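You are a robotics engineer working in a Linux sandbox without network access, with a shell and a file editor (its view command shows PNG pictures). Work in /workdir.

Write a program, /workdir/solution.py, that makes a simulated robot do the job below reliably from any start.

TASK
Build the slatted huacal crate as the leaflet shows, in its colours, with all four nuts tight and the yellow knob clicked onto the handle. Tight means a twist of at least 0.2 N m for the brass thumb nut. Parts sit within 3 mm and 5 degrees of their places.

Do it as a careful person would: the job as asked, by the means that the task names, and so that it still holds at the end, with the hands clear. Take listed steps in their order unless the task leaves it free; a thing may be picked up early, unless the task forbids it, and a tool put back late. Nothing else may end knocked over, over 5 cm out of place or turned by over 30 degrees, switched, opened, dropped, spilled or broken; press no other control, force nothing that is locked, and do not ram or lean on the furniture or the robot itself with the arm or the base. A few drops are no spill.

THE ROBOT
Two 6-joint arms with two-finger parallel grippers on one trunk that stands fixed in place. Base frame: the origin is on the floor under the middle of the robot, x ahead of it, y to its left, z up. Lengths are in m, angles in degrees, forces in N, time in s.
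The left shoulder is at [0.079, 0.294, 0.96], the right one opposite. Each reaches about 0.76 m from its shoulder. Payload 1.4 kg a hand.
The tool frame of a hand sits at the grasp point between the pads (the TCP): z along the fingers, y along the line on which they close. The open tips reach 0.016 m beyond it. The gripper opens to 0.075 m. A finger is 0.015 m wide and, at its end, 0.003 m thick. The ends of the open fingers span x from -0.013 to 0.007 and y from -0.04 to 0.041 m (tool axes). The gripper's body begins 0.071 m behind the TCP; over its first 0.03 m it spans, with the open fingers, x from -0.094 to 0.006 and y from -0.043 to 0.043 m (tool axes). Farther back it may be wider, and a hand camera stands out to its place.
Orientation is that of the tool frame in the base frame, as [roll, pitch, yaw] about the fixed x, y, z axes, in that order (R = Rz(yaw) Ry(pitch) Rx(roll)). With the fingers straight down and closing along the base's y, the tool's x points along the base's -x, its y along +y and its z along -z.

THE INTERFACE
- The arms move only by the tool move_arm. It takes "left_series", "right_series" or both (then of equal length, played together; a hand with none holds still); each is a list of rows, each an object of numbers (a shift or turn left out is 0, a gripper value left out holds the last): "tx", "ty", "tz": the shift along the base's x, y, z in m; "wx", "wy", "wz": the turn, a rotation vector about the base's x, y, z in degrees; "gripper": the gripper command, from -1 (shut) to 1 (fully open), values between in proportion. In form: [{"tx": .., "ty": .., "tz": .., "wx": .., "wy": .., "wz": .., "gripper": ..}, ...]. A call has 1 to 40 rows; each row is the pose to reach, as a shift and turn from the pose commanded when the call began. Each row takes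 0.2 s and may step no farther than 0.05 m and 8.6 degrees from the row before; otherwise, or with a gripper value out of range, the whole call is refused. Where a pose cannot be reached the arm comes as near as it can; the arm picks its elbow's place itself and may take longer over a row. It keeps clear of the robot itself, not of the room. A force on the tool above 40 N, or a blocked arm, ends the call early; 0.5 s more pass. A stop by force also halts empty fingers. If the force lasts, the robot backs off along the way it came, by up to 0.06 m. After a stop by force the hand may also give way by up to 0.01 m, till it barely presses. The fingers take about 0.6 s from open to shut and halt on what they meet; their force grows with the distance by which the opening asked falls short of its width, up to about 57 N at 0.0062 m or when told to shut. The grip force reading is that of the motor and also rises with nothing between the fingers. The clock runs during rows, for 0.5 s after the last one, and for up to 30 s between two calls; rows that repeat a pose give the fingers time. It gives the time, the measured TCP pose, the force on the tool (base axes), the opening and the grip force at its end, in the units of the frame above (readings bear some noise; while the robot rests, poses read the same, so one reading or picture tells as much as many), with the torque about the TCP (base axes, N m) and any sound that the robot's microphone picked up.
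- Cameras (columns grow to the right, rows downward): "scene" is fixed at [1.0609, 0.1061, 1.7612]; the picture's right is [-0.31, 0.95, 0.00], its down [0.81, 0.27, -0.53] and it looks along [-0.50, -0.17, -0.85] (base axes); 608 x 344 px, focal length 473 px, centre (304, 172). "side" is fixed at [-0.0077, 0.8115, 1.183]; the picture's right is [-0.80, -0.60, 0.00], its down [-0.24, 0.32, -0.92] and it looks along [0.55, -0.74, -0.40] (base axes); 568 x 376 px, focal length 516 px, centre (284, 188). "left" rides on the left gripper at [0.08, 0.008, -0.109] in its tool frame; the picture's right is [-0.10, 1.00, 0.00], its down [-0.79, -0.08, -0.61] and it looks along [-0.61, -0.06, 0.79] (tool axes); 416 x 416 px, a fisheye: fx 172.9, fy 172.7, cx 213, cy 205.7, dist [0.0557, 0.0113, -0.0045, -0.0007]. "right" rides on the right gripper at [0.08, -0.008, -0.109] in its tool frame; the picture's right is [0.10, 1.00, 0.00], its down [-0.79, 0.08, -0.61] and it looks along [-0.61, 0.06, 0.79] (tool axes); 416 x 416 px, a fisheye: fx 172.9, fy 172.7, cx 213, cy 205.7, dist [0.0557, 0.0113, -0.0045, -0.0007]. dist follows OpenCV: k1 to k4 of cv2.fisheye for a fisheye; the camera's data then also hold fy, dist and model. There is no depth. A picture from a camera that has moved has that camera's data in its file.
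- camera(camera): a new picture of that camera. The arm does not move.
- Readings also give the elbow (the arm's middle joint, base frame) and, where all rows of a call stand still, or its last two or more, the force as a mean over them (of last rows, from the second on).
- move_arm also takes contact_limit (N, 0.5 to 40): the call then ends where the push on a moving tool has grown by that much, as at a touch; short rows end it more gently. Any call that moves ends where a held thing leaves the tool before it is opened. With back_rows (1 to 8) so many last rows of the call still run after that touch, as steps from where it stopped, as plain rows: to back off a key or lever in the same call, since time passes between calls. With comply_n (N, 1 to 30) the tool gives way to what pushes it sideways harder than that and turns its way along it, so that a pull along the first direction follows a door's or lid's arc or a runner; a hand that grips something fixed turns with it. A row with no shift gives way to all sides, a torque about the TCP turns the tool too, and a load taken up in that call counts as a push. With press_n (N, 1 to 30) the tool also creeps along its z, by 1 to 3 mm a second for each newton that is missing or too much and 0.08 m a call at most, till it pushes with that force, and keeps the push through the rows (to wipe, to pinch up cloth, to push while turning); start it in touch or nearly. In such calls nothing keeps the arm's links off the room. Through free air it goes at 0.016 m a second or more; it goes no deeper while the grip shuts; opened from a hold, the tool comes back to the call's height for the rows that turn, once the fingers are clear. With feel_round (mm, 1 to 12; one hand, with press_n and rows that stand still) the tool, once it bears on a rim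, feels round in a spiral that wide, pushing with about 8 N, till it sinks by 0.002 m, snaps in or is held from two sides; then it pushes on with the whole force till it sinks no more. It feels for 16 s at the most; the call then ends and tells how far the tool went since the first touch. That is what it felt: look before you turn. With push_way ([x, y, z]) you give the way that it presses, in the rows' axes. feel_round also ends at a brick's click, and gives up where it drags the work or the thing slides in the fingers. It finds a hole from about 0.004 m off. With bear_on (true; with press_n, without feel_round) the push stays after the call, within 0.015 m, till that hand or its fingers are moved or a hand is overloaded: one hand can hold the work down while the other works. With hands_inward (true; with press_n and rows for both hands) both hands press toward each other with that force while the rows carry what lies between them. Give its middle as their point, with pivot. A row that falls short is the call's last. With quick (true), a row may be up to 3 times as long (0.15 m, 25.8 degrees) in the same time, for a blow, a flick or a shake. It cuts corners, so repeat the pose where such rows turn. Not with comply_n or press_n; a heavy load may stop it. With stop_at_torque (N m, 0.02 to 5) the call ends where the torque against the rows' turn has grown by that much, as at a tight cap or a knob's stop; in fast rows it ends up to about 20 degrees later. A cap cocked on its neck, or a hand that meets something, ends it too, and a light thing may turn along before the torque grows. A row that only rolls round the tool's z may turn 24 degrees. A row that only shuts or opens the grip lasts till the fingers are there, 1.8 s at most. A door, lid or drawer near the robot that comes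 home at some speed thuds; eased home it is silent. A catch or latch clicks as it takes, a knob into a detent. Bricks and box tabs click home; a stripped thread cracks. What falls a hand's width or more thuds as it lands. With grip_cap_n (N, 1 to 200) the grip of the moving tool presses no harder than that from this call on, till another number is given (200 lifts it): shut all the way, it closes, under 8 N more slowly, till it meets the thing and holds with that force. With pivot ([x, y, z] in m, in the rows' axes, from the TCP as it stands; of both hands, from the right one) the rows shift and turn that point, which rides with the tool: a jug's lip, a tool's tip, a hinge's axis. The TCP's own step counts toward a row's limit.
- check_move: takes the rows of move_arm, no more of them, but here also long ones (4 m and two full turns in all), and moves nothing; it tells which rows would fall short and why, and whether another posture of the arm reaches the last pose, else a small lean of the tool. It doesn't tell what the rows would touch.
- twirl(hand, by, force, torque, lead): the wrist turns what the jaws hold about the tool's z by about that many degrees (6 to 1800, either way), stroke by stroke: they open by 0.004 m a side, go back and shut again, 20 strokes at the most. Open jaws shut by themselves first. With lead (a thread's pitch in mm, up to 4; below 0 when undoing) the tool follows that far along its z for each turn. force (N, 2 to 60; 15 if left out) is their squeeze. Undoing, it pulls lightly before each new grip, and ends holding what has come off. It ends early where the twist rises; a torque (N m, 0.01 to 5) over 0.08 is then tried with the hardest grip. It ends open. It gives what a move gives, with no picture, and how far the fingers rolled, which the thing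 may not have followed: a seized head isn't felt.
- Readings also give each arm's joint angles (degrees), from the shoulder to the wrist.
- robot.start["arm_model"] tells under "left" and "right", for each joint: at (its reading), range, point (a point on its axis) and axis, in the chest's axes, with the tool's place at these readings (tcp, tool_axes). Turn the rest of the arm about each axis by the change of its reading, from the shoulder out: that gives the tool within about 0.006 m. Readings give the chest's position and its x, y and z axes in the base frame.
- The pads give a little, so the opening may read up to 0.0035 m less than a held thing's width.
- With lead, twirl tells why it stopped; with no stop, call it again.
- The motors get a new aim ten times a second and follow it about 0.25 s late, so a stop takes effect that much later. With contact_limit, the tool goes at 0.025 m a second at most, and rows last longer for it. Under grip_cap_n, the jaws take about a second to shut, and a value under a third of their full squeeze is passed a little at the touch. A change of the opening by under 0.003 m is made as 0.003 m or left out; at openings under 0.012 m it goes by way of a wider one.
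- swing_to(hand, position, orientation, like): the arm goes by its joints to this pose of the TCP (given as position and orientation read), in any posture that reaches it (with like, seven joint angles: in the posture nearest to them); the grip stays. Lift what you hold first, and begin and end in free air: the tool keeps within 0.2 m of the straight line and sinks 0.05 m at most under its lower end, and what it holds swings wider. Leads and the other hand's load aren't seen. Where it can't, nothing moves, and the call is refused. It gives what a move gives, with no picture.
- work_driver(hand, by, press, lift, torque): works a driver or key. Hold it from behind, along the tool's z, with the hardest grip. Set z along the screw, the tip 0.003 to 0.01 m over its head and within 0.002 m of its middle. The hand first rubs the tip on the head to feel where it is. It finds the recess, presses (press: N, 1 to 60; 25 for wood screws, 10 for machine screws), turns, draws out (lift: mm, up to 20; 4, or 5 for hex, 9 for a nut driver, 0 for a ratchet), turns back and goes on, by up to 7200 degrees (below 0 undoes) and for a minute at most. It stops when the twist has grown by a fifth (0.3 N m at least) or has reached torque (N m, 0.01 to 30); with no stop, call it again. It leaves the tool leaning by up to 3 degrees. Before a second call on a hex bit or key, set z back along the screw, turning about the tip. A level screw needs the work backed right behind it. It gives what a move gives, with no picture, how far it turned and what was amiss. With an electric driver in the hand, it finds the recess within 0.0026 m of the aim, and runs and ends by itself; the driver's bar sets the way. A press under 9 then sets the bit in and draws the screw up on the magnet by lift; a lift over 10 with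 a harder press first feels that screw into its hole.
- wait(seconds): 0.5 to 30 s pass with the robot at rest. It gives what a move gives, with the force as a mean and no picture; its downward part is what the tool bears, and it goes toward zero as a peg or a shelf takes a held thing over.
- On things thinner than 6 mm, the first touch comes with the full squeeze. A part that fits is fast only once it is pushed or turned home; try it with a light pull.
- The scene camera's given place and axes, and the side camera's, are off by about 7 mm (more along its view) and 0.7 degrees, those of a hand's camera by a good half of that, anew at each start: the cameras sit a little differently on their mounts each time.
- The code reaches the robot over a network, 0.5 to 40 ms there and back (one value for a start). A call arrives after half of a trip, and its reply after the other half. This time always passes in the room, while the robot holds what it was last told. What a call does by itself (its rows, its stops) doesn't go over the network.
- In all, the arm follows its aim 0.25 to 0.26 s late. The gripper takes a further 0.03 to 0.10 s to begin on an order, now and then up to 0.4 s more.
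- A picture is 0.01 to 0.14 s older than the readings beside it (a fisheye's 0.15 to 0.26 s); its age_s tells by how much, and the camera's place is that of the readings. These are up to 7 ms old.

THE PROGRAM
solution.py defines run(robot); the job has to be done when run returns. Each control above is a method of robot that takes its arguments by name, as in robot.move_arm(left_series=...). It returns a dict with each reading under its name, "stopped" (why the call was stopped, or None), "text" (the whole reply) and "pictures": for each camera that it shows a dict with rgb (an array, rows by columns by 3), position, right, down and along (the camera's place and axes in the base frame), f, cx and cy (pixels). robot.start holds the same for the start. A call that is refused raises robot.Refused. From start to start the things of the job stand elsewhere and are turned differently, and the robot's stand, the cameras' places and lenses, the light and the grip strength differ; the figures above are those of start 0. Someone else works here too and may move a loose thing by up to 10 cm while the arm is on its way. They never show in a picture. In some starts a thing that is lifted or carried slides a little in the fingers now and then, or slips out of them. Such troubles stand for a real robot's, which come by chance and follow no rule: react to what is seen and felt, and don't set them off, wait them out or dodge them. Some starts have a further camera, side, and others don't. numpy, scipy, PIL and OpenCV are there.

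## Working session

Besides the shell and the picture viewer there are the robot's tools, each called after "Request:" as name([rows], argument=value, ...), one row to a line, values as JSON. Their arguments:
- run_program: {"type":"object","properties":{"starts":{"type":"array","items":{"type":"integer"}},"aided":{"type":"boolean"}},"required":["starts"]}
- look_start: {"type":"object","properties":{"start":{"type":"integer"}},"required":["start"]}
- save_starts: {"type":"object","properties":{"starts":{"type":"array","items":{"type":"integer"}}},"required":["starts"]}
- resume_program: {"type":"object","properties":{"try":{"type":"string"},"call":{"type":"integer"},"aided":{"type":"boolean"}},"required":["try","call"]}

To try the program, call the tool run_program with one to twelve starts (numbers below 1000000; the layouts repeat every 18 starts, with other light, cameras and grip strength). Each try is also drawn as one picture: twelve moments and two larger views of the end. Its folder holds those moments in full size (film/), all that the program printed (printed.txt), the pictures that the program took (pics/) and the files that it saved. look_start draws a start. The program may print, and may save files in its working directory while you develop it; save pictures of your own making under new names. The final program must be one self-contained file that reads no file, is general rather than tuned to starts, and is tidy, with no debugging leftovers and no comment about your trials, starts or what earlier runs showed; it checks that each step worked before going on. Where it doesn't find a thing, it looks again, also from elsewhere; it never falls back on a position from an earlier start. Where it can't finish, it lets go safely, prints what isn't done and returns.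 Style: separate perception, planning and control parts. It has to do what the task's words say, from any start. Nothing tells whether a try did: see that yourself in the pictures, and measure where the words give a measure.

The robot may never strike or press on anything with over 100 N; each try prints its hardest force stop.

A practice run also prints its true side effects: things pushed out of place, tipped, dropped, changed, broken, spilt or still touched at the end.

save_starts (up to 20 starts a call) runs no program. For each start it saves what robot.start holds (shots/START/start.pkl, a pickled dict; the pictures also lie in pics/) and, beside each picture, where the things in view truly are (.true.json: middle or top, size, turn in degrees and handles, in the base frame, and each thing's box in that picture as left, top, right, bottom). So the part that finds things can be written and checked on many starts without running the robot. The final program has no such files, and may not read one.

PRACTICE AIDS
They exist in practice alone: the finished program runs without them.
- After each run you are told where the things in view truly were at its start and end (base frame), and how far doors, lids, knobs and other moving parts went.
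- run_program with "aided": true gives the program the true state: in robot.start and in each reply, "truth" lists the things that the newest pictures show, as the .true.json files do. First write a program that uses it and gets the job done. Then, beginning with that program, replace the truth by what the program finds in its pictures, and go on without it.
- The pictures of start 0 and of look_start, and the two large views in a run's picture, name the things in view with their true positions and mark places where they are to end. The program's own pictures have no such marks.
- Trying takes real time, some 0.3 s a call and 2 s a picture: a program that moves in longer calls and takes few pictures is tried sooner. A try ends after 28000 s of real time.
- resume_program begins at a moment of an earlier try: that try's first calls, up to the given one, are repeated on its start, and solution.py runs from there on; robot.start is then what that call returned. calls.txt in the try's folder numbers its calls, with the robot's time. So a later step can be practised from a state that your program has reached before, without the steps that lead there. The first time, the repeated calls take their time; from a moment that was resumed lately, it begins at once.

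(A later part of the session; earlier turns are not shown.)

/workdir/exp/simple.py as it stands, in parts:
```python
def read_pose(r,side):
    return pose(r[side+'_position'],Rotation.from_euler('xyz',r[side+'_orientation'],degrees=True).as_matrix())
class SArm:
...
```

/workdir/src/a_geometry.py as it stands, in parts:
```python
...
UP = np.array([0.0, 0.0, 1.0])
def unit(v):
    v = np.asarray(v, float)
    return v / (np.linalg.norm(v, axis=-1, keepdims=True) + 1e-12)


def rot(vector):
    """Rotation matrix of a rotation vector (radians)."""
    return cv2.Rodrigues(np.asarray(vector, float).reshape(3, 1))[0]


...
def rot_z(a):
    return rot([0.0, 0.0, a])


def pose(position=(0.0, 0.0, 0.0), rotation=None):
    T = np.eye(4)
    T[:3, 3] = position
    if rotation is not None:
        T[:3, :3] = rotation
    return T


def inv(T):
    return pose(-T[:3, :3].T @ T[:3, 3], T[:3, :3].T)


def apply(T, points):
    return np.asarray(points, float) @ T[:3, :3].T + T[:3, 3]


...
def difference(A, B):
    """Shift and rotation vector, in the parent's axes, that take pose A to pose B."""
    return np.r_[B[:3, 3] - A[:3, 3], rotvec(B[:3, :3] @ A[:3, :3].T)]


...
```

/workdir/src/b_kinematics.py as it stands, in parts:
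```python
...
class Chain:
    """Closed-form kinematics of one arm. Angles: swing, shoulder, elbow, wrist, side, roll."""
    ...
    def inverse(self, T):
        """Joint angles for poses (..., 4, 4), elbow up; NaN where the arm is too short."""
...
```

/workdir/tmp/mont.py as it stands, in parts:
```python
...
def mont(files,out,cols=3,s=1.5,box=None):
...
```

View /workdir/tmp/a.png

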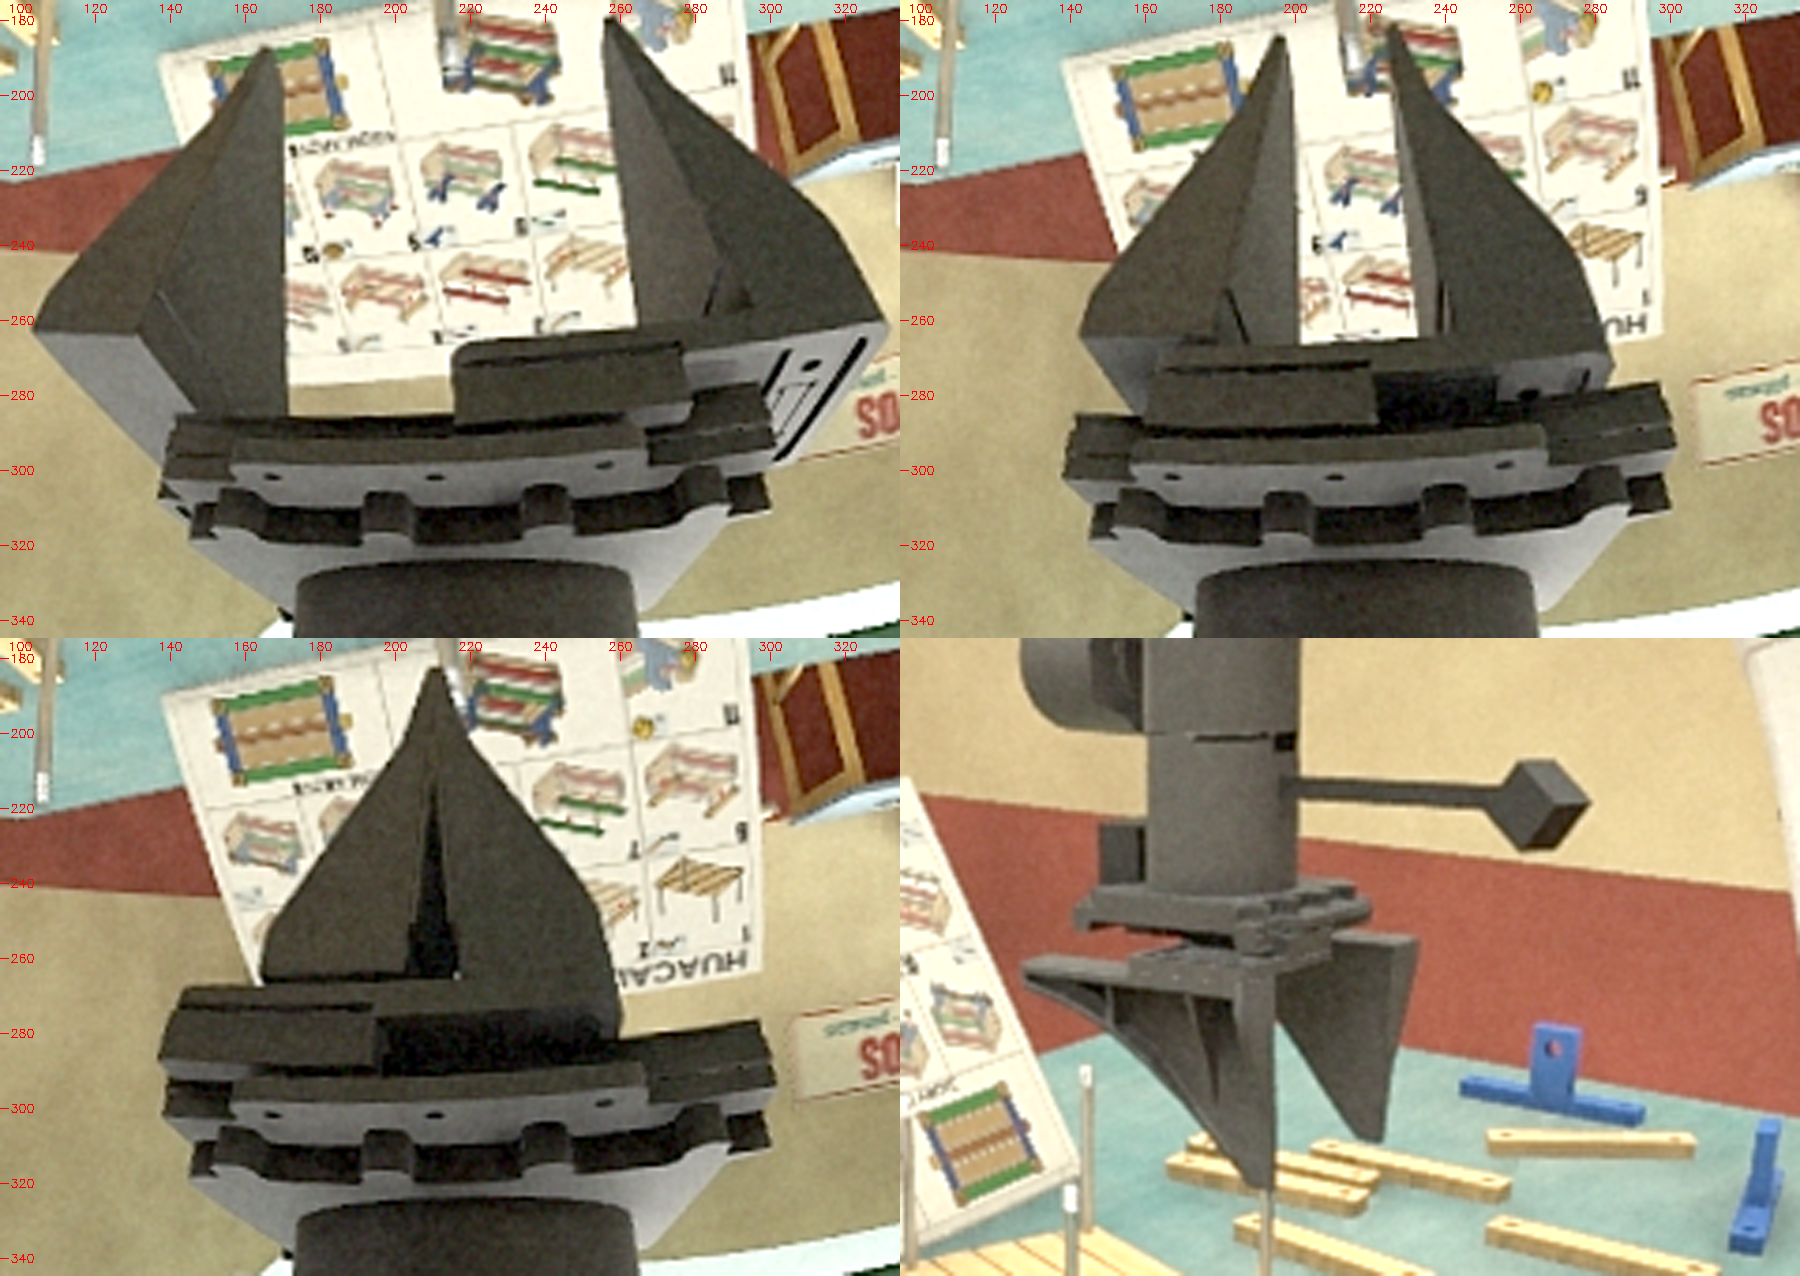

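```bash
cd /workdir; cat > src/c_parts.py <<'E'

# --------------------------------------------------------------------------------------
# The parts of the kit
# --------------------------------------------------------------------------------------

COLOUR = {'table': (105, 138, 130), 'wood': (205, 172, 116), 'red': (180, 64, 62), 'white': (222, 222, 208),
          'green': (76, 148, 74), 'blue': (48, 82, 146), 'steel': (120, 122, 112), 'thread': (185, 185, 185),
          'brass': (190, 155, 52), 'yellow': (205, 176, 40), 'rod': (140, 88, 56)}

TABLE_Z = 0.74
SLAT_W, SLAT_H = 0.022, 0.014
POST_X, POST_Y, POST_R, POST_TOP, THREAD = 0.095, 0.062, 0.004, 0.127, 0.013
HOLE_R, SLAT_END = 0.0048, 0.013
DECK_TOP, DECK_H, DECK_RIM, PLANK_GAP = 0.016, 0.008, 0.011, 0.002
LUG_W, LUG_T, LUG_TOP, EYE_Z, EYE_R = 0.036, 0.014, 0.066, 0.048, 0.007
NUT_R, NUT_H, NUT_BORE = 0.014, 0.010, 0.004
KNOB_R, KNOB_H, KNOB_CAP_R, KNOB_CAP_H = 0.011, 0.016, 0.008, 0.003
ROD_R, ROD_L, HEAD_R, HEAD_L, ROD_Z = 0.006, 0.234, 0.012, 0.014, 0.018
REST_L, REST_W, REST_H, REST_BLOCK, REST_TOP = 0.15, 0.04, 0.004, 0.014, 0.02

EDGE, HOLE, GROOVE = 0, 1, 2


class Shape:
    """Solids that hide things, and the points on their edges that a camera can follow."""

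    def __init__(self):
        self.boxes, self.cylinders, self.holes, self._edges = [], [], [], []

    def line(self, a, b, faces, kind=EDGE, spacing=0.005):
        a, b = np.asarray(a, float), np.asarray(b, float)
        n = max(1, round(float(np.linalg.norm(b - a)) / spacing))
        for t in (np.arange(n) + 0.5) / n:
            self._edges.append([*(a + t * (b - a)), *unit(b - a), *faces[0], *faces[1], kind])

    def circle(self, centre, axis, radius, kind, count):
        axis = np.asarray(axis, float)
        u = np.roll(np.abs(axis), 1)
        v = np.cross(axis, u)
        for a in (np.arange(count) + 0.5) * 2 * math.pi / count:
            out = u * math.cos(a) + v * math.sin(a)
            self._edges.append([*(centre + radius * out), *np.cross(out, axis), *axis,
                                *(axis if kind == HOLE else out), kind])

    def box(self, centre, size, colour, edges=True):
        centre, half, e = np.asarray(centre, float), np.asarray(size) / 2, np.eye(3)
        self.boxes.append((centre, half, COLOUR[colour]))
        for i, j, k in ((0, 1, 2), (1, 2, 0), (2, 0, 1)) if edges else ():
            for sj, sk in ((1, 1), (1, -1), (-1, 1), (-1, -1)):
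                middle = centre + sj * half[j] * e[j] + sk * half[k] * e[k]
                self.line(middle - half[i] * e[i], middle + half[i] * e[i], (sj * e[j], sk * e[k]))

    def cylinder(self, centre, axis, radius, length, colour, rims=(1, -1), spacing=0.005):
        centre, axis = np.asarray(centre, float), np.asarray(axis, float)
        self.cylinders.append((centre, axis, radius, length / 2, COLOUR[colour], max(2, round(length / spacing))))
        for end in rims:
            self.circle(centre + end * axis * length / 2, end * axis, radius, EDGE, 12 if radius < 0.007 else 24)

    def hole(self, centre, axis, radius):
        self.holes.append((np.asarray(centre, float), np.asarray(axis, float), radius))
        self.circle(np.asarray(centre, float), axis, radius, HOLE, 16)

    def done(self):
        self.edges = np.array(self._edges)
        self.radius = np.linalg.norm(self.edges[:, :3], axis=1).max()
        return self


def slat_shape(half_span, colour, lug=False):
    s = Shape()
    s.box((0, 0, SLAT_H / 2), (2 * (half_span + SLAT_END), SLAT_W, SLAT_H), colour)
    for end in (1, -1):
        s.hole((end * half_span, 0, SLAT_H), UP, HOLE_R)
    if lug:
        s.box((0, 0, (SLAT_H + LUG_TOP) / 2), (LUG_W, LUG_T, LUG_TOP - SLAT_H), colour)
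        for face in (1, -1):
            s.hole((0, face * LUG_T / 2, EYE_Z), (0, face, 0), EYE_R)
    return s.done()


def floor_shape():
    s = Shape()
    length, width = 2 * (POST_X + DECK_RIM), 2 * (POST_Y + DECK_RIM)
    s.box((0, 0, DECK_TOP - DECK_H / 2), (length, width, DECK_H), 'wood')
    for k in (-1.5, -0.5, 0.5, 1.5):
        y = k * (width + PLANK_GAP) / 5
        s.line((-length / 2, y, DECK_TOP), (length / 2, y, DECK_TOP), (UP, UP), GROOVE, 0.008)
    shaft = POST_TOP - THREAD - DECK_TOP
    for x in (POST_X, -POST_X):
        for y in (POST_Y, -POST_Y):
            s.cylinder((x, y, DECK_TOP + shaft / 2), UP, POST_R, shaft, 'steel', ())
            s.cylinder((x, y, POST_TOP - THREAD / 2), UP, POST_R, THREAD, 'thread', (1,), 0.0025)
    return s.done()


def nut_shape():
    s = Shape()
    s.cylinder((0, 0, NUT_H / 2), UP, NUT_R, NUT_H, 'brass')
    s.hole((0, 0, NUT_H), UP, NUT_BORE)
    return s.done()


def knob_shape():
    s = Shape()
    s.cylinder((0, 0, KNOB_H / 2), UP, KNOB_R, KNOB_H, 'yellow')
    s.cylinder((0, 0, KNOB_H + KNOB_CAP_H / 2), UP, KNOB_CAP_R, KNOB_CAP_H, 'yellow', ())
    return s.done()


def rod_shape():
    """Along x, the tip ahead."""
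    s = Shape()
    s.cylinder((HEAD_L / 2, 0, ROD_Z), (1, 0, 0), ROD_R, ROD_L - HEAD_L, 'rod', (1,))
    s.cylinder(((HEAD_L - ROD_L) / 2, 0, ROD_Z), (1, 0, 0), HEAD_R, HEAD_L, 'rod', spacing=0.003)
    return s.done()


def rest_shape():
    s = Shape()
    s.box((0, 0, REST_H / 2), (REST_L, REST_W, REST_H), 'wood')
    cheek = REST_W / 2 - ROD_R - 0.001
    for x in (1, -1):
        for y in (1, -1):
            s.box((x * (REST_L - REST_BLOCK) / 2, y * (REST_W - cheek) / 2, (REST_H + REST_TOP) / 2),
                  (REST_BLOCK, cheek, REST_TOP - REST_H), 'wood')
    return s.done()


def kit_shapes():
    shapes = {colour: slat_shape(POST_X, colour) for colour in ('red', 'white', 'green')}
    shapes.update(short=slat_shape(POST_Y, 'wood'), blue=slat_shape(POST_Y, 'blue', True), floor=floor_shape(),
                  nut=nut_shape(), knob=knob_shape(), rod=rod_shape(), rest=rest_shape())
    return shapes


SHAPES = kit_shapes()

E
cat > src/d_vision.py <<'E'

# --------------------------------------------------------------------------------------
# Perception: cameras and fitting shapes to pictures
# --------------------------------------------------------------------------------------

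LUMA = np.array([0.299, 0.587, 0.114], np.float32)


class View:
    """One picture, its lens, and the camera's pose as given and as found."""

    def __init__(self, picture):
        self.rgb = np.asarray(picture['rgb'], np.float32)
        self.focal = np.array([picture['f'], picture.get('fy', picture['f'])])
        self.centre = np.array([picture['cx'], picture['cy']]) - 0.5
        self.dist = np.asarray(picture['dist']) if picture.get('model') == 'fisheye' else None
        u, _, vt = np.linalg.svd(np.column_stack([picture['right'], picture['down'], picture['along']]))
        self.given = pose(picture['position'], u @ vt)
        self.pose = self.given.copy()
        h, w = self.rgb.shape[:2]
        self.usable = np.zeros((h, w), np.uint8)
        self.usable[3:-3, 3:-3] = 1
        if self.dist is not None:
            v, u = np.mgrid[:h, :w]
            self.usable[np.hypot(u - self.centre[0], v - self.centre[1]) > 0.485 * w] = 0

    def _bend(self, theta):
        return theta * np.polyval(np.r_[self.dist[::-1], 1.0], theta * theta)

    def project(self, p):
        """Pixels of points given in the camera's frame."""
        if self.dist is None:
            return self.centre + self.focal * p[..., :2] / np.maximum(p[..., 2:], 1e-3)
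        r = np.hypot(p[..., :1], p[..., 1:2]) + 1e-12
        return self.centre + self.focal * p[..., :2] * (self._bend(np.minimum(np.arctan2(r, p[..., 2:]), 1.5)) / r)

    def pixels(self, points):
        return self.project(apply(inv(self.pose), points))

    def slopes(self, p):
        """Pixels, and how they move with the points (camera's frame)."""
        uv = self.project(p)
        return uv, np.stack([(self.project(p + 1e-5 * e) - uv) / 1e-5 for e in np.eye(3)], -1)

    def rays(self, uv):
        """Directions in the base frame."""
        xy = (np.asarray(uv, float) - self.centre) / self.focal
        if self.dist is None:
            d = unit(np.concatenate([xy, np.ones_like(xy[..., :1])], -1))
        else:
            r = np.linalg.norm(xy, axis=-1, keepdims=True) + 1e-12
            grid = np.linspace(0, 1.5, 600)
            theta = np.interp(r, self._bend(grid), grid)
            d = np.concatenate([xy / r * np.sin(theta), np.cos(theta)], -1)
        return d @ self.pose[:3, :3].T

    def on_plane(self, uv, z):
        d = self.rays(uv)
        return self.pose[:3, 3] + d * ((z - self.pose[2, 3]) / np.minimum(d[..., 2:], -1e-3))

    def sees(self, uv):
        h, w = self.usable.shape
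        ij = np.rint(uv).astype(int)
        return self.usable[np.clip(ij[..., 1], 0, h - 1), np.clip(ij[..., 0], 0, w - 1)] > 0

    def sample(self, uv, image=None):
        image = self.rgb if image is None else image
        grid = np.asarray(uv, np.float32).reshape(uv.shape[0], -1, 2)
        values = cv2.remap(image, grid, None, cv2.INTER_LINEAR, borderMode=cv2.BORDER_REPLICATE)
        return values.reshape(uv.shape[:-1] + image.shape[2:])


class Body:
    """A part and where it is believed to be. Its freedoms are given in its own axes."""

    def __init__(self, kind, T):
        self.kind, self.shape, self.pose = kind, SHAPES[kind], T
        self.doubt = np.array([0.01, 0.01, 0.0, 0.0, 0.0, 0.1])

    @property
    def position(self):
        return self.pose[:3, 3]


def cast(origin, rays, bodies):
    """What each ray meets first: distance, a number for the face, the colour expected, the body."""
    n = len(rays)
    depth = (TABLE_Z - origin[2]) / np.minimum(rays[:, 2], -1e-3)
    face, owner = np.zeros(n, int), np.full(n, -1)
    colour = np.tile(np.array(COLOUR['table'], float), (n, 1))
    number = 0
    for index, body in enumerate(bodies):
        R, towards = body.pose[:3, :3], body.position - origin
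        near = np.flatnonzero(towards @ towards - np.maximum(rays @ towards, 0) ** 2 < (body.shape.radius + 0.003) ** 2)
        if not len(near):
            continue
        o, d = -towards @ R, rays[near] @ R
        d[d == 0] = 1e-9

        def enter(hit, t, normal, side, paint):
            hit = hit & (t > 0) & (t < depth[near])
            i = near[hit]
            depth[i], face[i], owner[i] = t[hit], number + side[hit], index
            colour[i] = np.outer(0.55 + 0.45 * np.maximum(normal[hit] @ R[2], 0), paint)

        for centre, half, paint in body.shape.boxes:
            middle, spread = (centre - o) / d, half / np.abs(d)
            side = (middle - spread).argmax(1)
            t = (middle - spread).max(1)
            number += 4
            enter(t < (middle + spread).min(1), t, -np.eye(3)[side] * np.sign(d), side, paint)
        for centre, axis, radius, half, paint, _ in body.shape.cylinders:
            oa, da = (o - centre) @ axis, d @ axis
            op, dp = o - centre - oa * axis, d - np.outer(da, axis)
            a, b = 1 - da * da + 1e-12, dp @ op
            square = b * b - a * (op @ op - radius ** 2)
            root = np.sqrt(np.maximum(square, 0))
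            wall, cap = (-b - root) / a, -oa / da - half / np.abs(da)
            t, side = np.maximum(wall, cap), (cap > wall).astype(int)
            normal = np.where(side[:, None], -np.outer(np.sign(da), axis), (op + t[:, None] * dp) / radius)
            number += 4
            enter((square > 0) & (t < np.minimum((root - b) / a, -oa / da + half / np.abs(da))), t, normal, side, paint)
        for centre, axis, radius in body.shape.holes:
            offset = o + depth[near, None] * d - centre
            i = near[(owner[near] == index) & (np.abs(offset @ axis) < 1e-4) & ((offset ** 2).sum(1) < radius ** 2)]
            number += 1
            face[i] = -number
            colour[i] *= 0.25
    return depth, face, colour, owner


def edge_points(body, eye):
    """Points (body's frame), tangents and kinds of the edges that face a camera at eye."""
    eye = apply(inv(body.pose), eye)
    e = body.shape.edges
    sight = unit(eye - e[:, :3])
    facing = np.maximum((sight * e[:, 6:9]).sum(1), (sight * e[:, 9:12]).sum(1))
    e = e[facing > np.where(e[:, 12] == EDGE, 0.05, 0.25)]
    points, tangents, kinds = [e[:, :3]], [e[:, 3:6]], [e[:, 12]]
    for centre, axis, radius, half, _, count in body.shape.cylinders:
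        out = eye - centre - ((eye - centre) @ axis) * axis
        c = radius / np.linalg.norm(out)
        if c < 0.8:
            along = centre + np.outer((2 * np.arange(count) + 1 - count) * half / count, axis)
            for side in (1, -1):
                points.append(along + radius * (c * unit(out) + side * math.sqrt(1 - c * c) * np.cross(axis, unit(out))))
                tangents.append(np.tile(axis, (count, 1)))
                kinds.append(np.full(count, EDGE))
    return np.vstack(points), np.vstack(tangents), np.concatenate(kinds).astype(int)


class Edges:
    """The edge points of some bodies that one view should show, and where it does show them."""

    def __init__(self, view, bodies, others=()):
        self.view, self.bodies = view, bodies
        eye = view.pose[:3, 3]
        parts = [edge_points(b, eye) for b in bodies]
        self.owner = np.concatenate([np.full(len(p[0]), i) for i, p in enumerate(parts)])
        self.local, self.tangent, self.kind = (np.concatenate([p[k] for p in parts]) for k in range(3))
        self._keep(view.sees(view.pixels(self.points())))
        uv, normal = self._in_picture()
        probes = uv[:, None] + np.array([0, -0.7, 0.7, -2.8, 2.8])[:, None] * normal[:, None]
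        depth, face, colour, _ = cast(eye, view.rays(probes).reshape(-1, 3), list(bodies) + list(others))
        depth, face, colour = depth.reshape(-1, 5), face.reshape(-1, 5), colour.reshape(-1, 5, 3)
        self.before, self.after = colour[:, 1], colour[:, 2]
        crowded = (face[:, 1] != face[:, 3]) | (face[:, 2] != face[:, 4])
        self.weight = np.where(self.kind == HOLE, 1.5, np.where(crowded, 0.35, 1.0))
        distance = np.linalg.norm(self.points() - eye, axis=1)
        contrast = np.linalg.norm(self.after - self.before, axis=1)
        self._keep((depth[:, 0] > distance - 0.0015) & (depth[:, 1:3].min(1) > distance - 0.008)
                   & ((contrast > 25) | (self.kind == GROOVE)) & view.sees(probes[:, 3]) & view.sees(probes[:, 4]))

    def _keep(self, chosen):
        for name in ('owner', 'local', 'tangent', 'kind', 'before', 'after', 'weight'):
            if hasattr(self, name):
                setattr(self, name, getattr(self, name)[chosen])

    def _turned(self, vectors):
        return np.einsum('nij,nj->ni', np.array([b.pose[:3, :3] for b in self.bodies])[self.owner], vectors)

    def points(self):
        return self._turned(self.local) + np.array([b.position for b in self.bodies])[self.owner]

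    def _in_picture(self):
        points = self.points()
        uv = self.view.pixels(points)
        along = unit(self.view.pixels(points + 1e-4 * self._turned(self.tangent)) - uv)
        return uv, along[:, ::-1] * (-1, 1)

    def search(self, reach):
        """Look up to reach pixels to each side of every point for the expected change of colour."""
        uv, self.normal = self._in_picture()
        self.target, self.found = uv, np.zeros(len(uv), bool)
        if not len(uv):
            return
        offsets = np.arange(-math.ceil(reach) - 2.5, math.ceil(reach) + 2.6, 0.5)
        line = uv[:, None] + offsets[:, None] * self.normal[:, None]
        aside = 0.7 * (self.normal[:, ::-1] * (1, -1))[:, None]
        profile = sum(self.view.sample(line + k * aside) for k in (-1, 0, 1)) / 3
        change = self.after - self.before
        size = np.linalg.norm(change, axis=1, keepdims=True) + 1e-6
        step = profile[:, 5:-3] - profile[:, 3:-5] + 0.5 * (profile[:, 6:-2] - profile[:, 2:-6])
        response = (step * (change / size)[:, None]).sum(2) / (1.2 * size)
        luma = profile @ LUMA
        valley = (np.minimum(luma[:, :-8] + luma[:, 1:-7], luma[:, 8:] + luma[:, 7:-1]) / 2
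                  - (luma[:, 3:-5] + 2 * luma[:, 4:-4] + luma[:, 5:-3]) / 4)
        groove = self.kind == GROOVE
        response[groove] = valley[groove] / 60
        offsets = offsets[5:-5]
        middle = response[:, 1:-1]
        peak = (middle >= response[:, :-2]) & (middle > response[:, 2:]) & self.view.sees(line[:, 5:-5])
        score = np.where(peak & (middle > 0.2), np.minimum(middle, 1.0) * np.exp(-0.7 * (offsets / reach) ** 2), 0)
        best, rows = score.argmax(1), np.arange(len(uv))
        a, b, c = (response[rows, best + k] for k in range(3))
        shift = offsets[best] + 0.25 * (a - c) / np.minimum(a - 2 * b + c, -1e-6)
        self.found = score[rows, best] > 0
        self.target = uv + np.where(self.found, shift, 0)[:, None] * self.normal

    def equations(self):
        """Misfits in pixels, and their slopes by the camera's and the owner's own six freedoms."""
        view, T = self.view, self.view.pose
        p = apply(inv(T), self.points())
        uv, slopes = view.slopes(p)
        g = np.einsum('ni,nij->nj', self.normal, slopes)
        turns = np.array([b.pose[:3, :3] for b in self.bodies])[self.owner]
        h = np.einsum('nj,nji->ni', g @ T[:3, :3].T, turns)
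        misfit = ((uv - self.target) * self.normal).sum(1)
        return misfit, -np.hstack([g, np.cross(p, g)]), np.hstack([h, np.cross(self.local, h)])

    def agreement(self, tolerance=1.0):
        """For each body: how many of its points fit, and how many should be seen."""
        good = self.found & (np.abs(self.equations()[0]) < tolerance) if len(self.owner) else self.found
        return (np.bincount(self.owner, good, len(self.bodies)), np.bincount(self.owner, None, len(self.bodies)))


def own_step(A, B):
    """The step in A's own axes that takes it to B."""
    return difference(np.eye(4), inv(A) @ B)


def fit(view, bodies, camera_doubt, reaches=(5, 3, 2, 1.5), others=()):
    """Move the camera and the bodies, each within its doubt, till the edges meet the picture."""
    movers = [view] + list(bodies)
    priors = [m.pose.copy() for m in movers]
    doubts = np.concatenate([camera_doubt] + [b.doubt for b in bodies])
    free = np.flatnonzero(doubts > 0)
    edges = None
    for round_, reach in enumerate(reaches):
        if round_ in (0, len(reaches) - 2):
            edges = Edges(view, bodies, others)
        edges.search(reach)
        n = len(edges.owner)
        for scale in (0.6 * reach, 0.35 * reach, 0.3 * reach) if n else ():
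            misfit, by_camera, by_body = edges.equations()
            J = np.zeros((n, len(doubts)))
            J[:, :6] = by_camera
            J[np.arange(n)[:, None], 6 * edges.owner[:, None] + 6 + np.arange(6)] = by_body
            J = J[:, free]
            weight = edges.found * edges.weight / (1 + (misfit / scale) ** 2) ** 2 / 0.7 ** 2
            strayed = np.concatenate([own_step(p, m.pose) for p, m in zip(priors, movers)])[free]
            information = J.T @ (J * weight[:, None]) + np.diag(doubts[free] ** -2.0)
            step = np.zeros(len(doubts))
            step[free] = -np.linalg.solve(information, J.T @ (weight * misfit) + strayed / doubts[free] ** 2)
            for mover, s in zip(movers, step.reshape(-1, 6)):
                mover.pose = mover.pose @ pose(s[:3], rot(s[3:]))
            edges.spread = np.zeros(len(doubts))
            edges.spread[free] = np.sqrt(np.diag(np.linalg.inv(information)))
    return edges

E
cat > tmp/dev.py <<'E'
import pickle, glob, json, sys, time, os
os.environ.setdefault('OPENBLAS_NUM_THREADS','1')
for f in sorted(glob.glob('/workdir/src/[a-z]_*.py')): exec(compile(open(f).read(),f,'exec'))
sys.path.insert(0,'/workdir/tmp'); from mont import mont
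np.set_printoptions(precision=3,suppress=True,linewidth=170)
def load(run):
    out=[]; f=open(f'/workdir/runs/{run}/log.pkl','rb')
    while True:
        try: out.append(pickle.load(f))
        except EOFError: break
    files=sorted(glob.glob(f'/workdir/runs/{run}/pics/*.png')); cams={}
    for p in files: cams.setdefault(p.split('_')[-1][:-4],[]).append(p)
    last=None
    for e in out:
        n,name,kw,r=e[:4]
        if 'left_position' in r: last=r
        r['last']=last
        for c,p in r.get('pictures',{}).items():
            if 'png' in p: p['rgb']=cv2.imdecode(p['png'],1)
            else: p['file']=cams[c].pop(0); p['rgb']=cv2.imread(p['file'])[...,::-1]
    return out
def rp(r,side): return pose(r[side+'_position'],Rotation.from_euler('xyz',r[side+'_orientation'],degrees=True).as_matrix())
def truth_bodies(s):
    th={}
    for f in glob.glob(f'/workdir/shots/{s%18}/pics/*.true.json'):
        for t in json.load(open(f))['things']: th[(t['name'],tuple(t['centre']))]=t
    out=[]
    for t in th.values():
        k={'huacal':'floor','wooden':'rod'}.get(t['name'].split()[0],t['name'].split()[0]); yaw=t['yaw']-(90 if k=='rod' else 0)
        out.append(Body(k,pose([*t['centre'][:2],TABLE_Z],rot_z(np.radians(yaw)))))
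    return out
def draw(view,E,s=3,box=None):
    im=cv2.resize(view.rgb[...,::-1].astype(np.uint8),None,fx=s,fy=s,interpolation=cv2.INTER_CUBIC)
    if E is not None and len(E.owner):
        uv=view.pixels(E.points()); m=np.abs(E.equations()[0]) if hasattr(E,'found') else np.zeros(len(uv))
        for i,p in enumerate(uv):
            ok=(E.found[i] and m[i]<1) if hasattr(E,'found') else True
            cv2.circle(im,tuple(np.rint(((p+.5)*s-.5)*4).astype(int)),4,(255,0,255) if ok else (0,255,255),-1,cv2.LINE_AA,2)
    if box: im=im[int(box[1]*s):int(box[3]*s),int(box[0]*s):int(box[2]*s)]
    return im
def crude_mask(v):
    dark=(v.rgb.max(2)<75)&(np.ptp(v.rgb,axis=2)<22); dark[:172]=0; dark[:, :90]=0; dark[:,345:]=0
    dark=cv2.morphologyEx(dark.astype(np.uint8),cv2.MORPH_OPEN,np.ones((3,3))); dark[272:,90:345]=1
    v.usable[cv2.dilate(dark,np.ones((5,5)))>0]=0
E
cat > tmp/t1.py <<'E'
exec(open('/workdir/tmp/dev.py').read())
def coarse(v,bodies):
    pts=[];cols=[]
    for b in bodies:
        c,h,paint=b.shape.boxes[0] if b.shape.boxes else (None,)*3
        if c is None: continue
        for x in np.linspace(-.9,.9,12):
            for y in (np.linspace(-.8,.8,5) if b.kind=='floor' else [0]):
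                pts.append(apply(b.pose,c+h*[x,y,1])); cols.append(paint)
    pts=np.array(pts); cols=unit(np.array(cols,float)); p=apply(inv(v.pose),pts)
    ok=v.sees(v.project(p)); p=p[ok]; cols=cols[ok]
    img=cv2.GaussianBlur(v.rgb,(0,0),1.2)
    g=np.radians(np.arange(-8,8.1,1)); W=np.array(np.meshgrid(g,g,g)).reshape(3,-1).T
    Rs=Rotation.from_rotvec(W).as_matrix()
    c=v.sample(v.project(np.einsum('kij,ni->knj',Rs,p)),img)
    sc=(np.exp(-((unit(c)-cols)**2).sum(2)/.08**2)*(c.max(2)>110)).mean(1)
    v.pose=v.pose@pose(rotation=Rs[sc.argmax()])
if __name__=='__main__':
  ims=[]; res={}
  for s in [1,5,3,10]:
    L=load(f'004_start{s}'); B=truth_bodies(s)
    for b in B: b.doubt=np.array([.0004,.0004,0,0,0,.006])
    for n,name,kw,r in L:
        if 'left' in r['pictures'] and (n==0 or n>8):
            v=View(r['pictures']['left']); crude_mask(v); t=time.time(); coarse(v,B); t1=time.time()
            E=fit(v,B,np.array([.02]*3+[.1]*3),(8,6,4,3,2,1.5)); g,a=E.agreement()
            T=rp(r['last'],'left'); Tt=v.pose@inv(v.given)@T; d=difference(T,Tt)
            ch=Chain([.06,.3,.96],-1)
            print(s,n,'%.2f %.2f'%(t1-t,time.time()-t1),int(g.sum()),a.sum(),'dpos',np.round(d[:3]*1e3,1),'drot',np.round(np.degrees(d[3:]),2),'tool',np.round(np.degrees(own_step(T,Tt)[3:]),2),'dq',np.round(np.degrees(ch.inverse(Tt)-ch.inverse(T)),2))
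            res[s,n]=v.pose
            if s==1 and n in(13,25): ims.append(draw(v,E,2.3,(0,0,416,280)))
  mont(ims,'/workdir/tmp/a.png',2,1); pickle.dump(res,open('/workdir/tmp/e1poses.pkl','wb'))
E
python3 tmp/t1.py
```

```text
1 0 0.36 0.21 1758 2030 dpos [2.  4.4 1.1] drot [ 0.14  2.05 -2.2 ] tool [-0.12  2.04  2.21] dq [ 0.54  2.26 -2.68  2.46  0.07  2.74]
1 9 0.27 0.20 1740 1888 dpos [ 4.4 11.1 -5. ] drot [ 2.95  1.12 -2.15] tool [-1.15  2.44  2.7 ] dq [ 1.16  1.55 -1.28  2.28 -0.13  3.53]
1 11 0.27 0.15 1927 2156 dpos [ 2.9  8.6 -4.9] drot [ 3.02  1.58 -2.18] tool [-0.92  2.52  3.03] dq [ 0.95  1.86 -1.91  2.62  0.17  3.47]
1 13 0.18 0.13 1545 1762 dpos [ 4.9 10.8 -7.1] drot [ 3.42  0.63 -1.69] tool [-0.86  2.66  2.67] dq [ 1.02  1.5  -1.47  2.64 -0.08  3.31]
1 15 0.22 0.19 2000 2237 dpos [ 6.  14.3 -6.5] drot [ 4.13  0.91 -2.04] tool [-2.36  1.66  3.71] dq [ 1.23  1.21 -0.9   2.26 -0.2   3.82]
1 17 0.13 0.11 1039 1211 dpos [ 4.2  7.7 -3.3] drot [ 2.32  0.97 -2.4 ] tool [0.95 2.46 2.26] dq [ 0.77  1.75 -1.62  2.53 -0.48  3.27]
1 19 0.22 0.13 1269 1510 dpos [ 2.9  7.7 -5.6] drot [ 2.59  0.72 -2.18] tool [0.51 2.6  2.23] dq [ 0.69  1.7  -1.84  2.9  -0.13  3.34]
1 21 0.21 0.13 1855 1968 dpos [ 5.9 12.4 -2.1] drot [ 2.36  1.31 -2.19] tool [-2.34  1.33  2.2 ] dq [ 1.4   1.73 -1.84  2.69 -0.73  3.58]
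1 23 0.17 0.12 1498 1616 dpos [ 1.1 11.2 -1.7] drot [ 2.88  2.12 -2.29] tool [-2.56  0.39  3.37] dq [ 1.11  1.36 -1.43  2.38 -0.38  3.65]
1 25 0.18 0.12 1447 1599 dpos [ 2.1  8.6 -6.3] drot [ 3.42  1.67 -2.15] tool [-0.98  2.2   3.64] dq [ 0.86  1.56 -1.57  2.32  0.33  3.63]
1 29 0.18 0.12 1461 1603 dpos [ 2.   8.4 -6.4] drot [ 3.39  1.67 -2.15] tool [-0.95  2.22  3.61] dq [ 0.84  1.58 -1.61  2.34  0.34  3.59]
1 31 0.18 0.13 1456 1610 dpos [ 1.9  8.5 -6.3] drot [ 3.39  1.71 -2.15] tool [-0.97  2.25  3.61] dq [ 0.85  1.56 -1.6   2.39  0.33  3.58]
1 33 0.19 0.14 1433 1597 dpos [ 1.9  8.3 -6.3] drot [ 3.42  1.67 -2.14] tool [-0.98  2.23  3.62] dq [ 0.81  1.57 -1.62  2.39  0.29  3.57]
5 0 0.30 0.22 1626 2098 dpos [-2.  -5.2  4.2] drot [0.24 1.06 0.41] tool [-0.24  1.06 -0.41] dq [-0.98  0.5  -1.38  1.94 -0.25 -1.39]
5 9 0.26 0.21 1548 1864 dpos [-4.5  2.8 -0.8] drot [1.49 0.77 0.38] tool [-0.99  1.41 -0.04] dq [-0.37  0.25 -0.42  1.7  -0.95 -0.46]
5 11 0.26 0.14 1563 1955 dpos [-4.6  1.  -2.4] drot [1.25 1.09 0.48] tool [-0.93  1.46 -0.02] dq [-0.48  0.41 -0.49  1.68 -0.98 -0.56]
5 13 0.22 0.18 1377 1693 dpos [-4.   4.8 -4.1] drot [1.54 1.   0.68] tool [-0.84  1.75 -0.25] dq [-0.14  0.18 -0.02  1.55 -0.98 -0.33]
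5 15 0.28 0.21 1733 2122 dpos [-1.2  3.5 -3.7] drot [2.15 0.41 0.36] tool [-1.95  0.78  0.72] dq [-0.25  1.21 -1.47  2.19 -1.25 -0.12]
5 17 0.15 0.14 801 1011 dpos [-3.7  5.8  2. ] drot [1.41 1.1  0.43] tool [ 0.74  1.58 -0.57] dq [ 0.17  0.15 -0.65  2.18 -0.54 -0.21]
5 19 0.22 0.18 1192 1516 dpos [-5.9  4.4 -2.4] drot [1.19 1.35 0.52] tool [ 0.24  1.71 -0.74] dq [-0.07 -0.09  0.17  1.57 -0.62 -0.37]
5 21 0.28 0.19 1656 1920 dpos [1.5 1.7 2.4] drot [1.89 0.42 0.51] tool [-1.89  0.43 -0.5 ] dq [-0.14  1.45 -2.81  2.83 -1.26 -0.66]
5 23 0.21 0.17 1352 1516 dpos [-0.9 -1.2  0.5] drot [1.91 0.9  0.17] tool [-2.04 -0.17  0.54] dq [-0.7   1.7  -2.69  3.   -1.23 -0.74]
5 25 0.23 0.18 1237 1486 dpos [-4.7 -1.  -4.3] drot [1.15 1.06 0.36] tool [-0.96  1.24  0.34] dq [-0.68  0.53 -0.44  1.47 -1.06 -0.49]
5 29 0.22 0.19 1224 1478 dpos [-4.8 -1.  -4.3] drot [1.17 1.08 0.35] tool [-0.96  1.27  0.36] dq [-0.67  0.52 -0.43  1.5  -1.07 -0.48]
5 31 0.22 0.17 1217 1476 dpos [-4.8 -1.1 -4.2] drot [1.19 1.1  0.34] tool [-0.97  1.29  0.38] dq [-0.69  0.54 -0.48  1.56 -1.08 -0.48]
5 33 0.22 0.17 1232 1457 dpos [-4.5 -0.7 -4.1] drot [1.18 1.12 0.36] tool [-0.97  1.31  0.35] dq [-0.63  0.55 -0.53  1.61 -1.04 -0.45]
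3 0 0.27 0.21 1856 2101 dpos [0.3 1.2 3.6] drot [-0.58  0.24  1.94] tool [ 0.58  0.22 -1.94] dq [ 1.08  0.37 -1.09  0.98  0.57 -0.86]
3 9 0.27 0.20 1710 1902 dpos [-1.6  3.5  1.4] drot [-0.7   1.02  1.79] tool [ 0.41  0.53 -2.07] dq [ 0.9  -0.17 -0.21  0.96  0.69 -1.2 ]
3 11 0.29 0.21 1826 2056 dpos [-2.5  2.7  0.9] drot [-1.11  1.05  1.48] tool [ 0.49  0.61 -1.98] dq [ 0.82 -0.19 -0.2   1.07  0.85 -1.23]
3 13 0.26 0.18 1543 1753 dpos [-3.   5.2 -0.4] drot [-0.69  1.86  1.72] tool [ 0.43  1.   -2.39] dq [ 0.93 -0.18 -0.13  1.46  0.78 -1.48]
3 15 0.28 0.22 1990 2194 dpos [-2.   5.  -0.2] drot [-0.58  0.93  1.52] tool [-0.12  0.81 -1.69] dq [ 0.71 -0.61  0.57  0.65  0.59 -1.24]
3 17 0.16 0.16 1145 1285 dpos [-0.4  1.4  2.2] drot [-0.25  1.09  1.91] tool [ 0.76 -0.04 -2.08] dq [ 0.61  0.47 -1.13  1.34  0.55 -1.38]
3 19 0.23 0.19 1291 1457 dpos [-1.8  2.7  1.5] drot [-0.68  1.61  1.52] tool [ 0.76  0.21 -2.18] dq [ 0.73  0.22 -0.77  1.48  0.73 -1.22]
3 21 0.31 0.20 1910 2003 dpos [0.4 3.4 2.9] drot [-0.02  0.53  2.14] tool [ 0.03  0.51 -2.14] dq [ 0.92 -0.16 -0.37  0.98  0.25 -1.22]
3 23 0.22 0.18 1442 1606 dpos [-3.1  0.7  2.1] drot [-0.64  0.44  1.58] tool [-0.21  0.7  -1.6 ] dq [ 0.29 -0.49 -0.01  1.07  0.45 -1.47]
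3 25 0.23 0.17 1426 1549 dpos [-3.3  1.9 -0.1] drot [-1.34  0.98  1.12] tool [ 0.42  0.74 -1.81] dq [ 0.63 -0.38  0.1   0.96  0.88 -1.37]
3 29 0.23 0.17 1408 1549 dpos [-3.2  1.6 -0. ] drot [-1.31  0.99  1.06] tool [ 0.43  0.76 -1.75] dq [ 0.58 -0.35  0.05  1.    0.86 -1.34]
3 31 0.26 0.18 1390 1541 dpos [-3.2  1.7  0.1] drot [-1.36  1.03  1.12] tool [ 0.44  0.79 -1.83] dq [ 0.61 -0.34  0.01  1.06  0.88 -1.4 ]
3 33 0.24 0.18 1384 1527 dpos [-3.2  1.8  0.2] drot [-1.37  1.03  1.12] tool [ 0.45  0.79 -1.84] dq [ 0.63 -0.35 -0.01  1.08  0.91 -1.39]
10 0 0.31 0.21 1926 2423 dpos [-3.7  1.  -3. ] drot [-1.63 -0.86 -0.21] tool [ 1.63 -0.86  0.22] dq [ 0.8  -1.83  2.6  -1.91  1.44  1.  ]
10 9 0.20 0.16 1475 1904 dpos [-3.5  0.9 -2.8] drot [-0.82 -0.14 -0.57] tool [ 0.8  -0.53  0.32] dq [ 0.14 -1.13  2.19 -1.63  0.82  0.45]
10 11 0.19 0.14 1467 1931 dpos [-2.9  1.5 -2.1] drot [-0.76 -0.08 -0.69] tool [ 0.94 -0.34  0.27] dq [ 0.43 -0.84  1.68 -1.22  1.14  0.65]
10 13 0.20 0.13 1288 1736 dpos [-2.9  2.6 -2.8] drot [-0.43 -0.36 -0.65] tool [ 0.45 -0.55  0.48] dq [ 0.24 -1.    2.23 -1.73  0.64  0.65]
10 15 0.21 0.14 1549 1972 dpos [-2.9  0.8 -4.9] drot [-0.6   0.41 -0.74] tool [0.95 0.3  0.31] dq [ 0.14 -0.59  1.98 -1.69  1.02  0.51]
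10 17 0.14 0.11 1043 1450 dpos [-1.9  0.5 -3.6] drot [-0.85 -0.58 -0.35] tool [-0.36 -0.94  0.41] dq [ 0.09 -1.05  2.26 -2.11  0.47  0.39]
10 19 0.17 0.12 1111 1540 dpos [-1.9  1.3 -2.2] drot [-0.59 -0.7  -0.77] tool [ 0.11 -0.87  0.82] dq [ 0.24 -0.86  1.95 -1.73  0.67  0.84]
10 21 0.21 0.14 1811 2166 dpos [-4.1  1.2 -3.6] drot [-1.41 -0.05 -0.42] tool [ 1.41 -0.05  0.42] dq [ 0.28 -1.37  2.84 -2.27  1.16  0.69]
10 23 0.16 0.12 1509 1763 dpos [-4.4 -1.1 -3.5] drot [-1.61 -0.02 -0.76] tool [1.58 0.77 0.25] dq [ 0.21 -1.24  2.47 -2.2   1.57  0.71]
10 25 0.14 0.11 1047 1329 dpos [-3.3  0.1 -0.9] drot [-0.65 -0.44 -1.15] tool [ 1.17 -0.55  0.51] dq [ 0.23 -1.    1.88 -1.64  1.21  0.78]
10 29 0.18 0.11 1036 1327 dpos [-3.   0.5 -1.9] drot [-0.66 -0.34 -1.18] tool [ 1.22 -0.45  0.52] dq [ 0.33 -0.84  1.88 -1.71  1.34  0.85]
10 31 0.15 0.11 1055 1325 dpos [-3.1  0.6 -1.7] drot [-0.65 -0.32 -1.18] tool [ 1.22 -0.42  0.52] dq [ 0.34 -0.88  1.86 -1.63  1.35  0.86]
10 33 0.14 0.11 1037 1312 dpos [-3.4  0.7 -1.7] drot [-0.64 -0.3  -1.18] tool [ 1.21 -0.4   0.53] dq [ 0.34 -0.91  1.89 -1.61  1.34  0.87]
```

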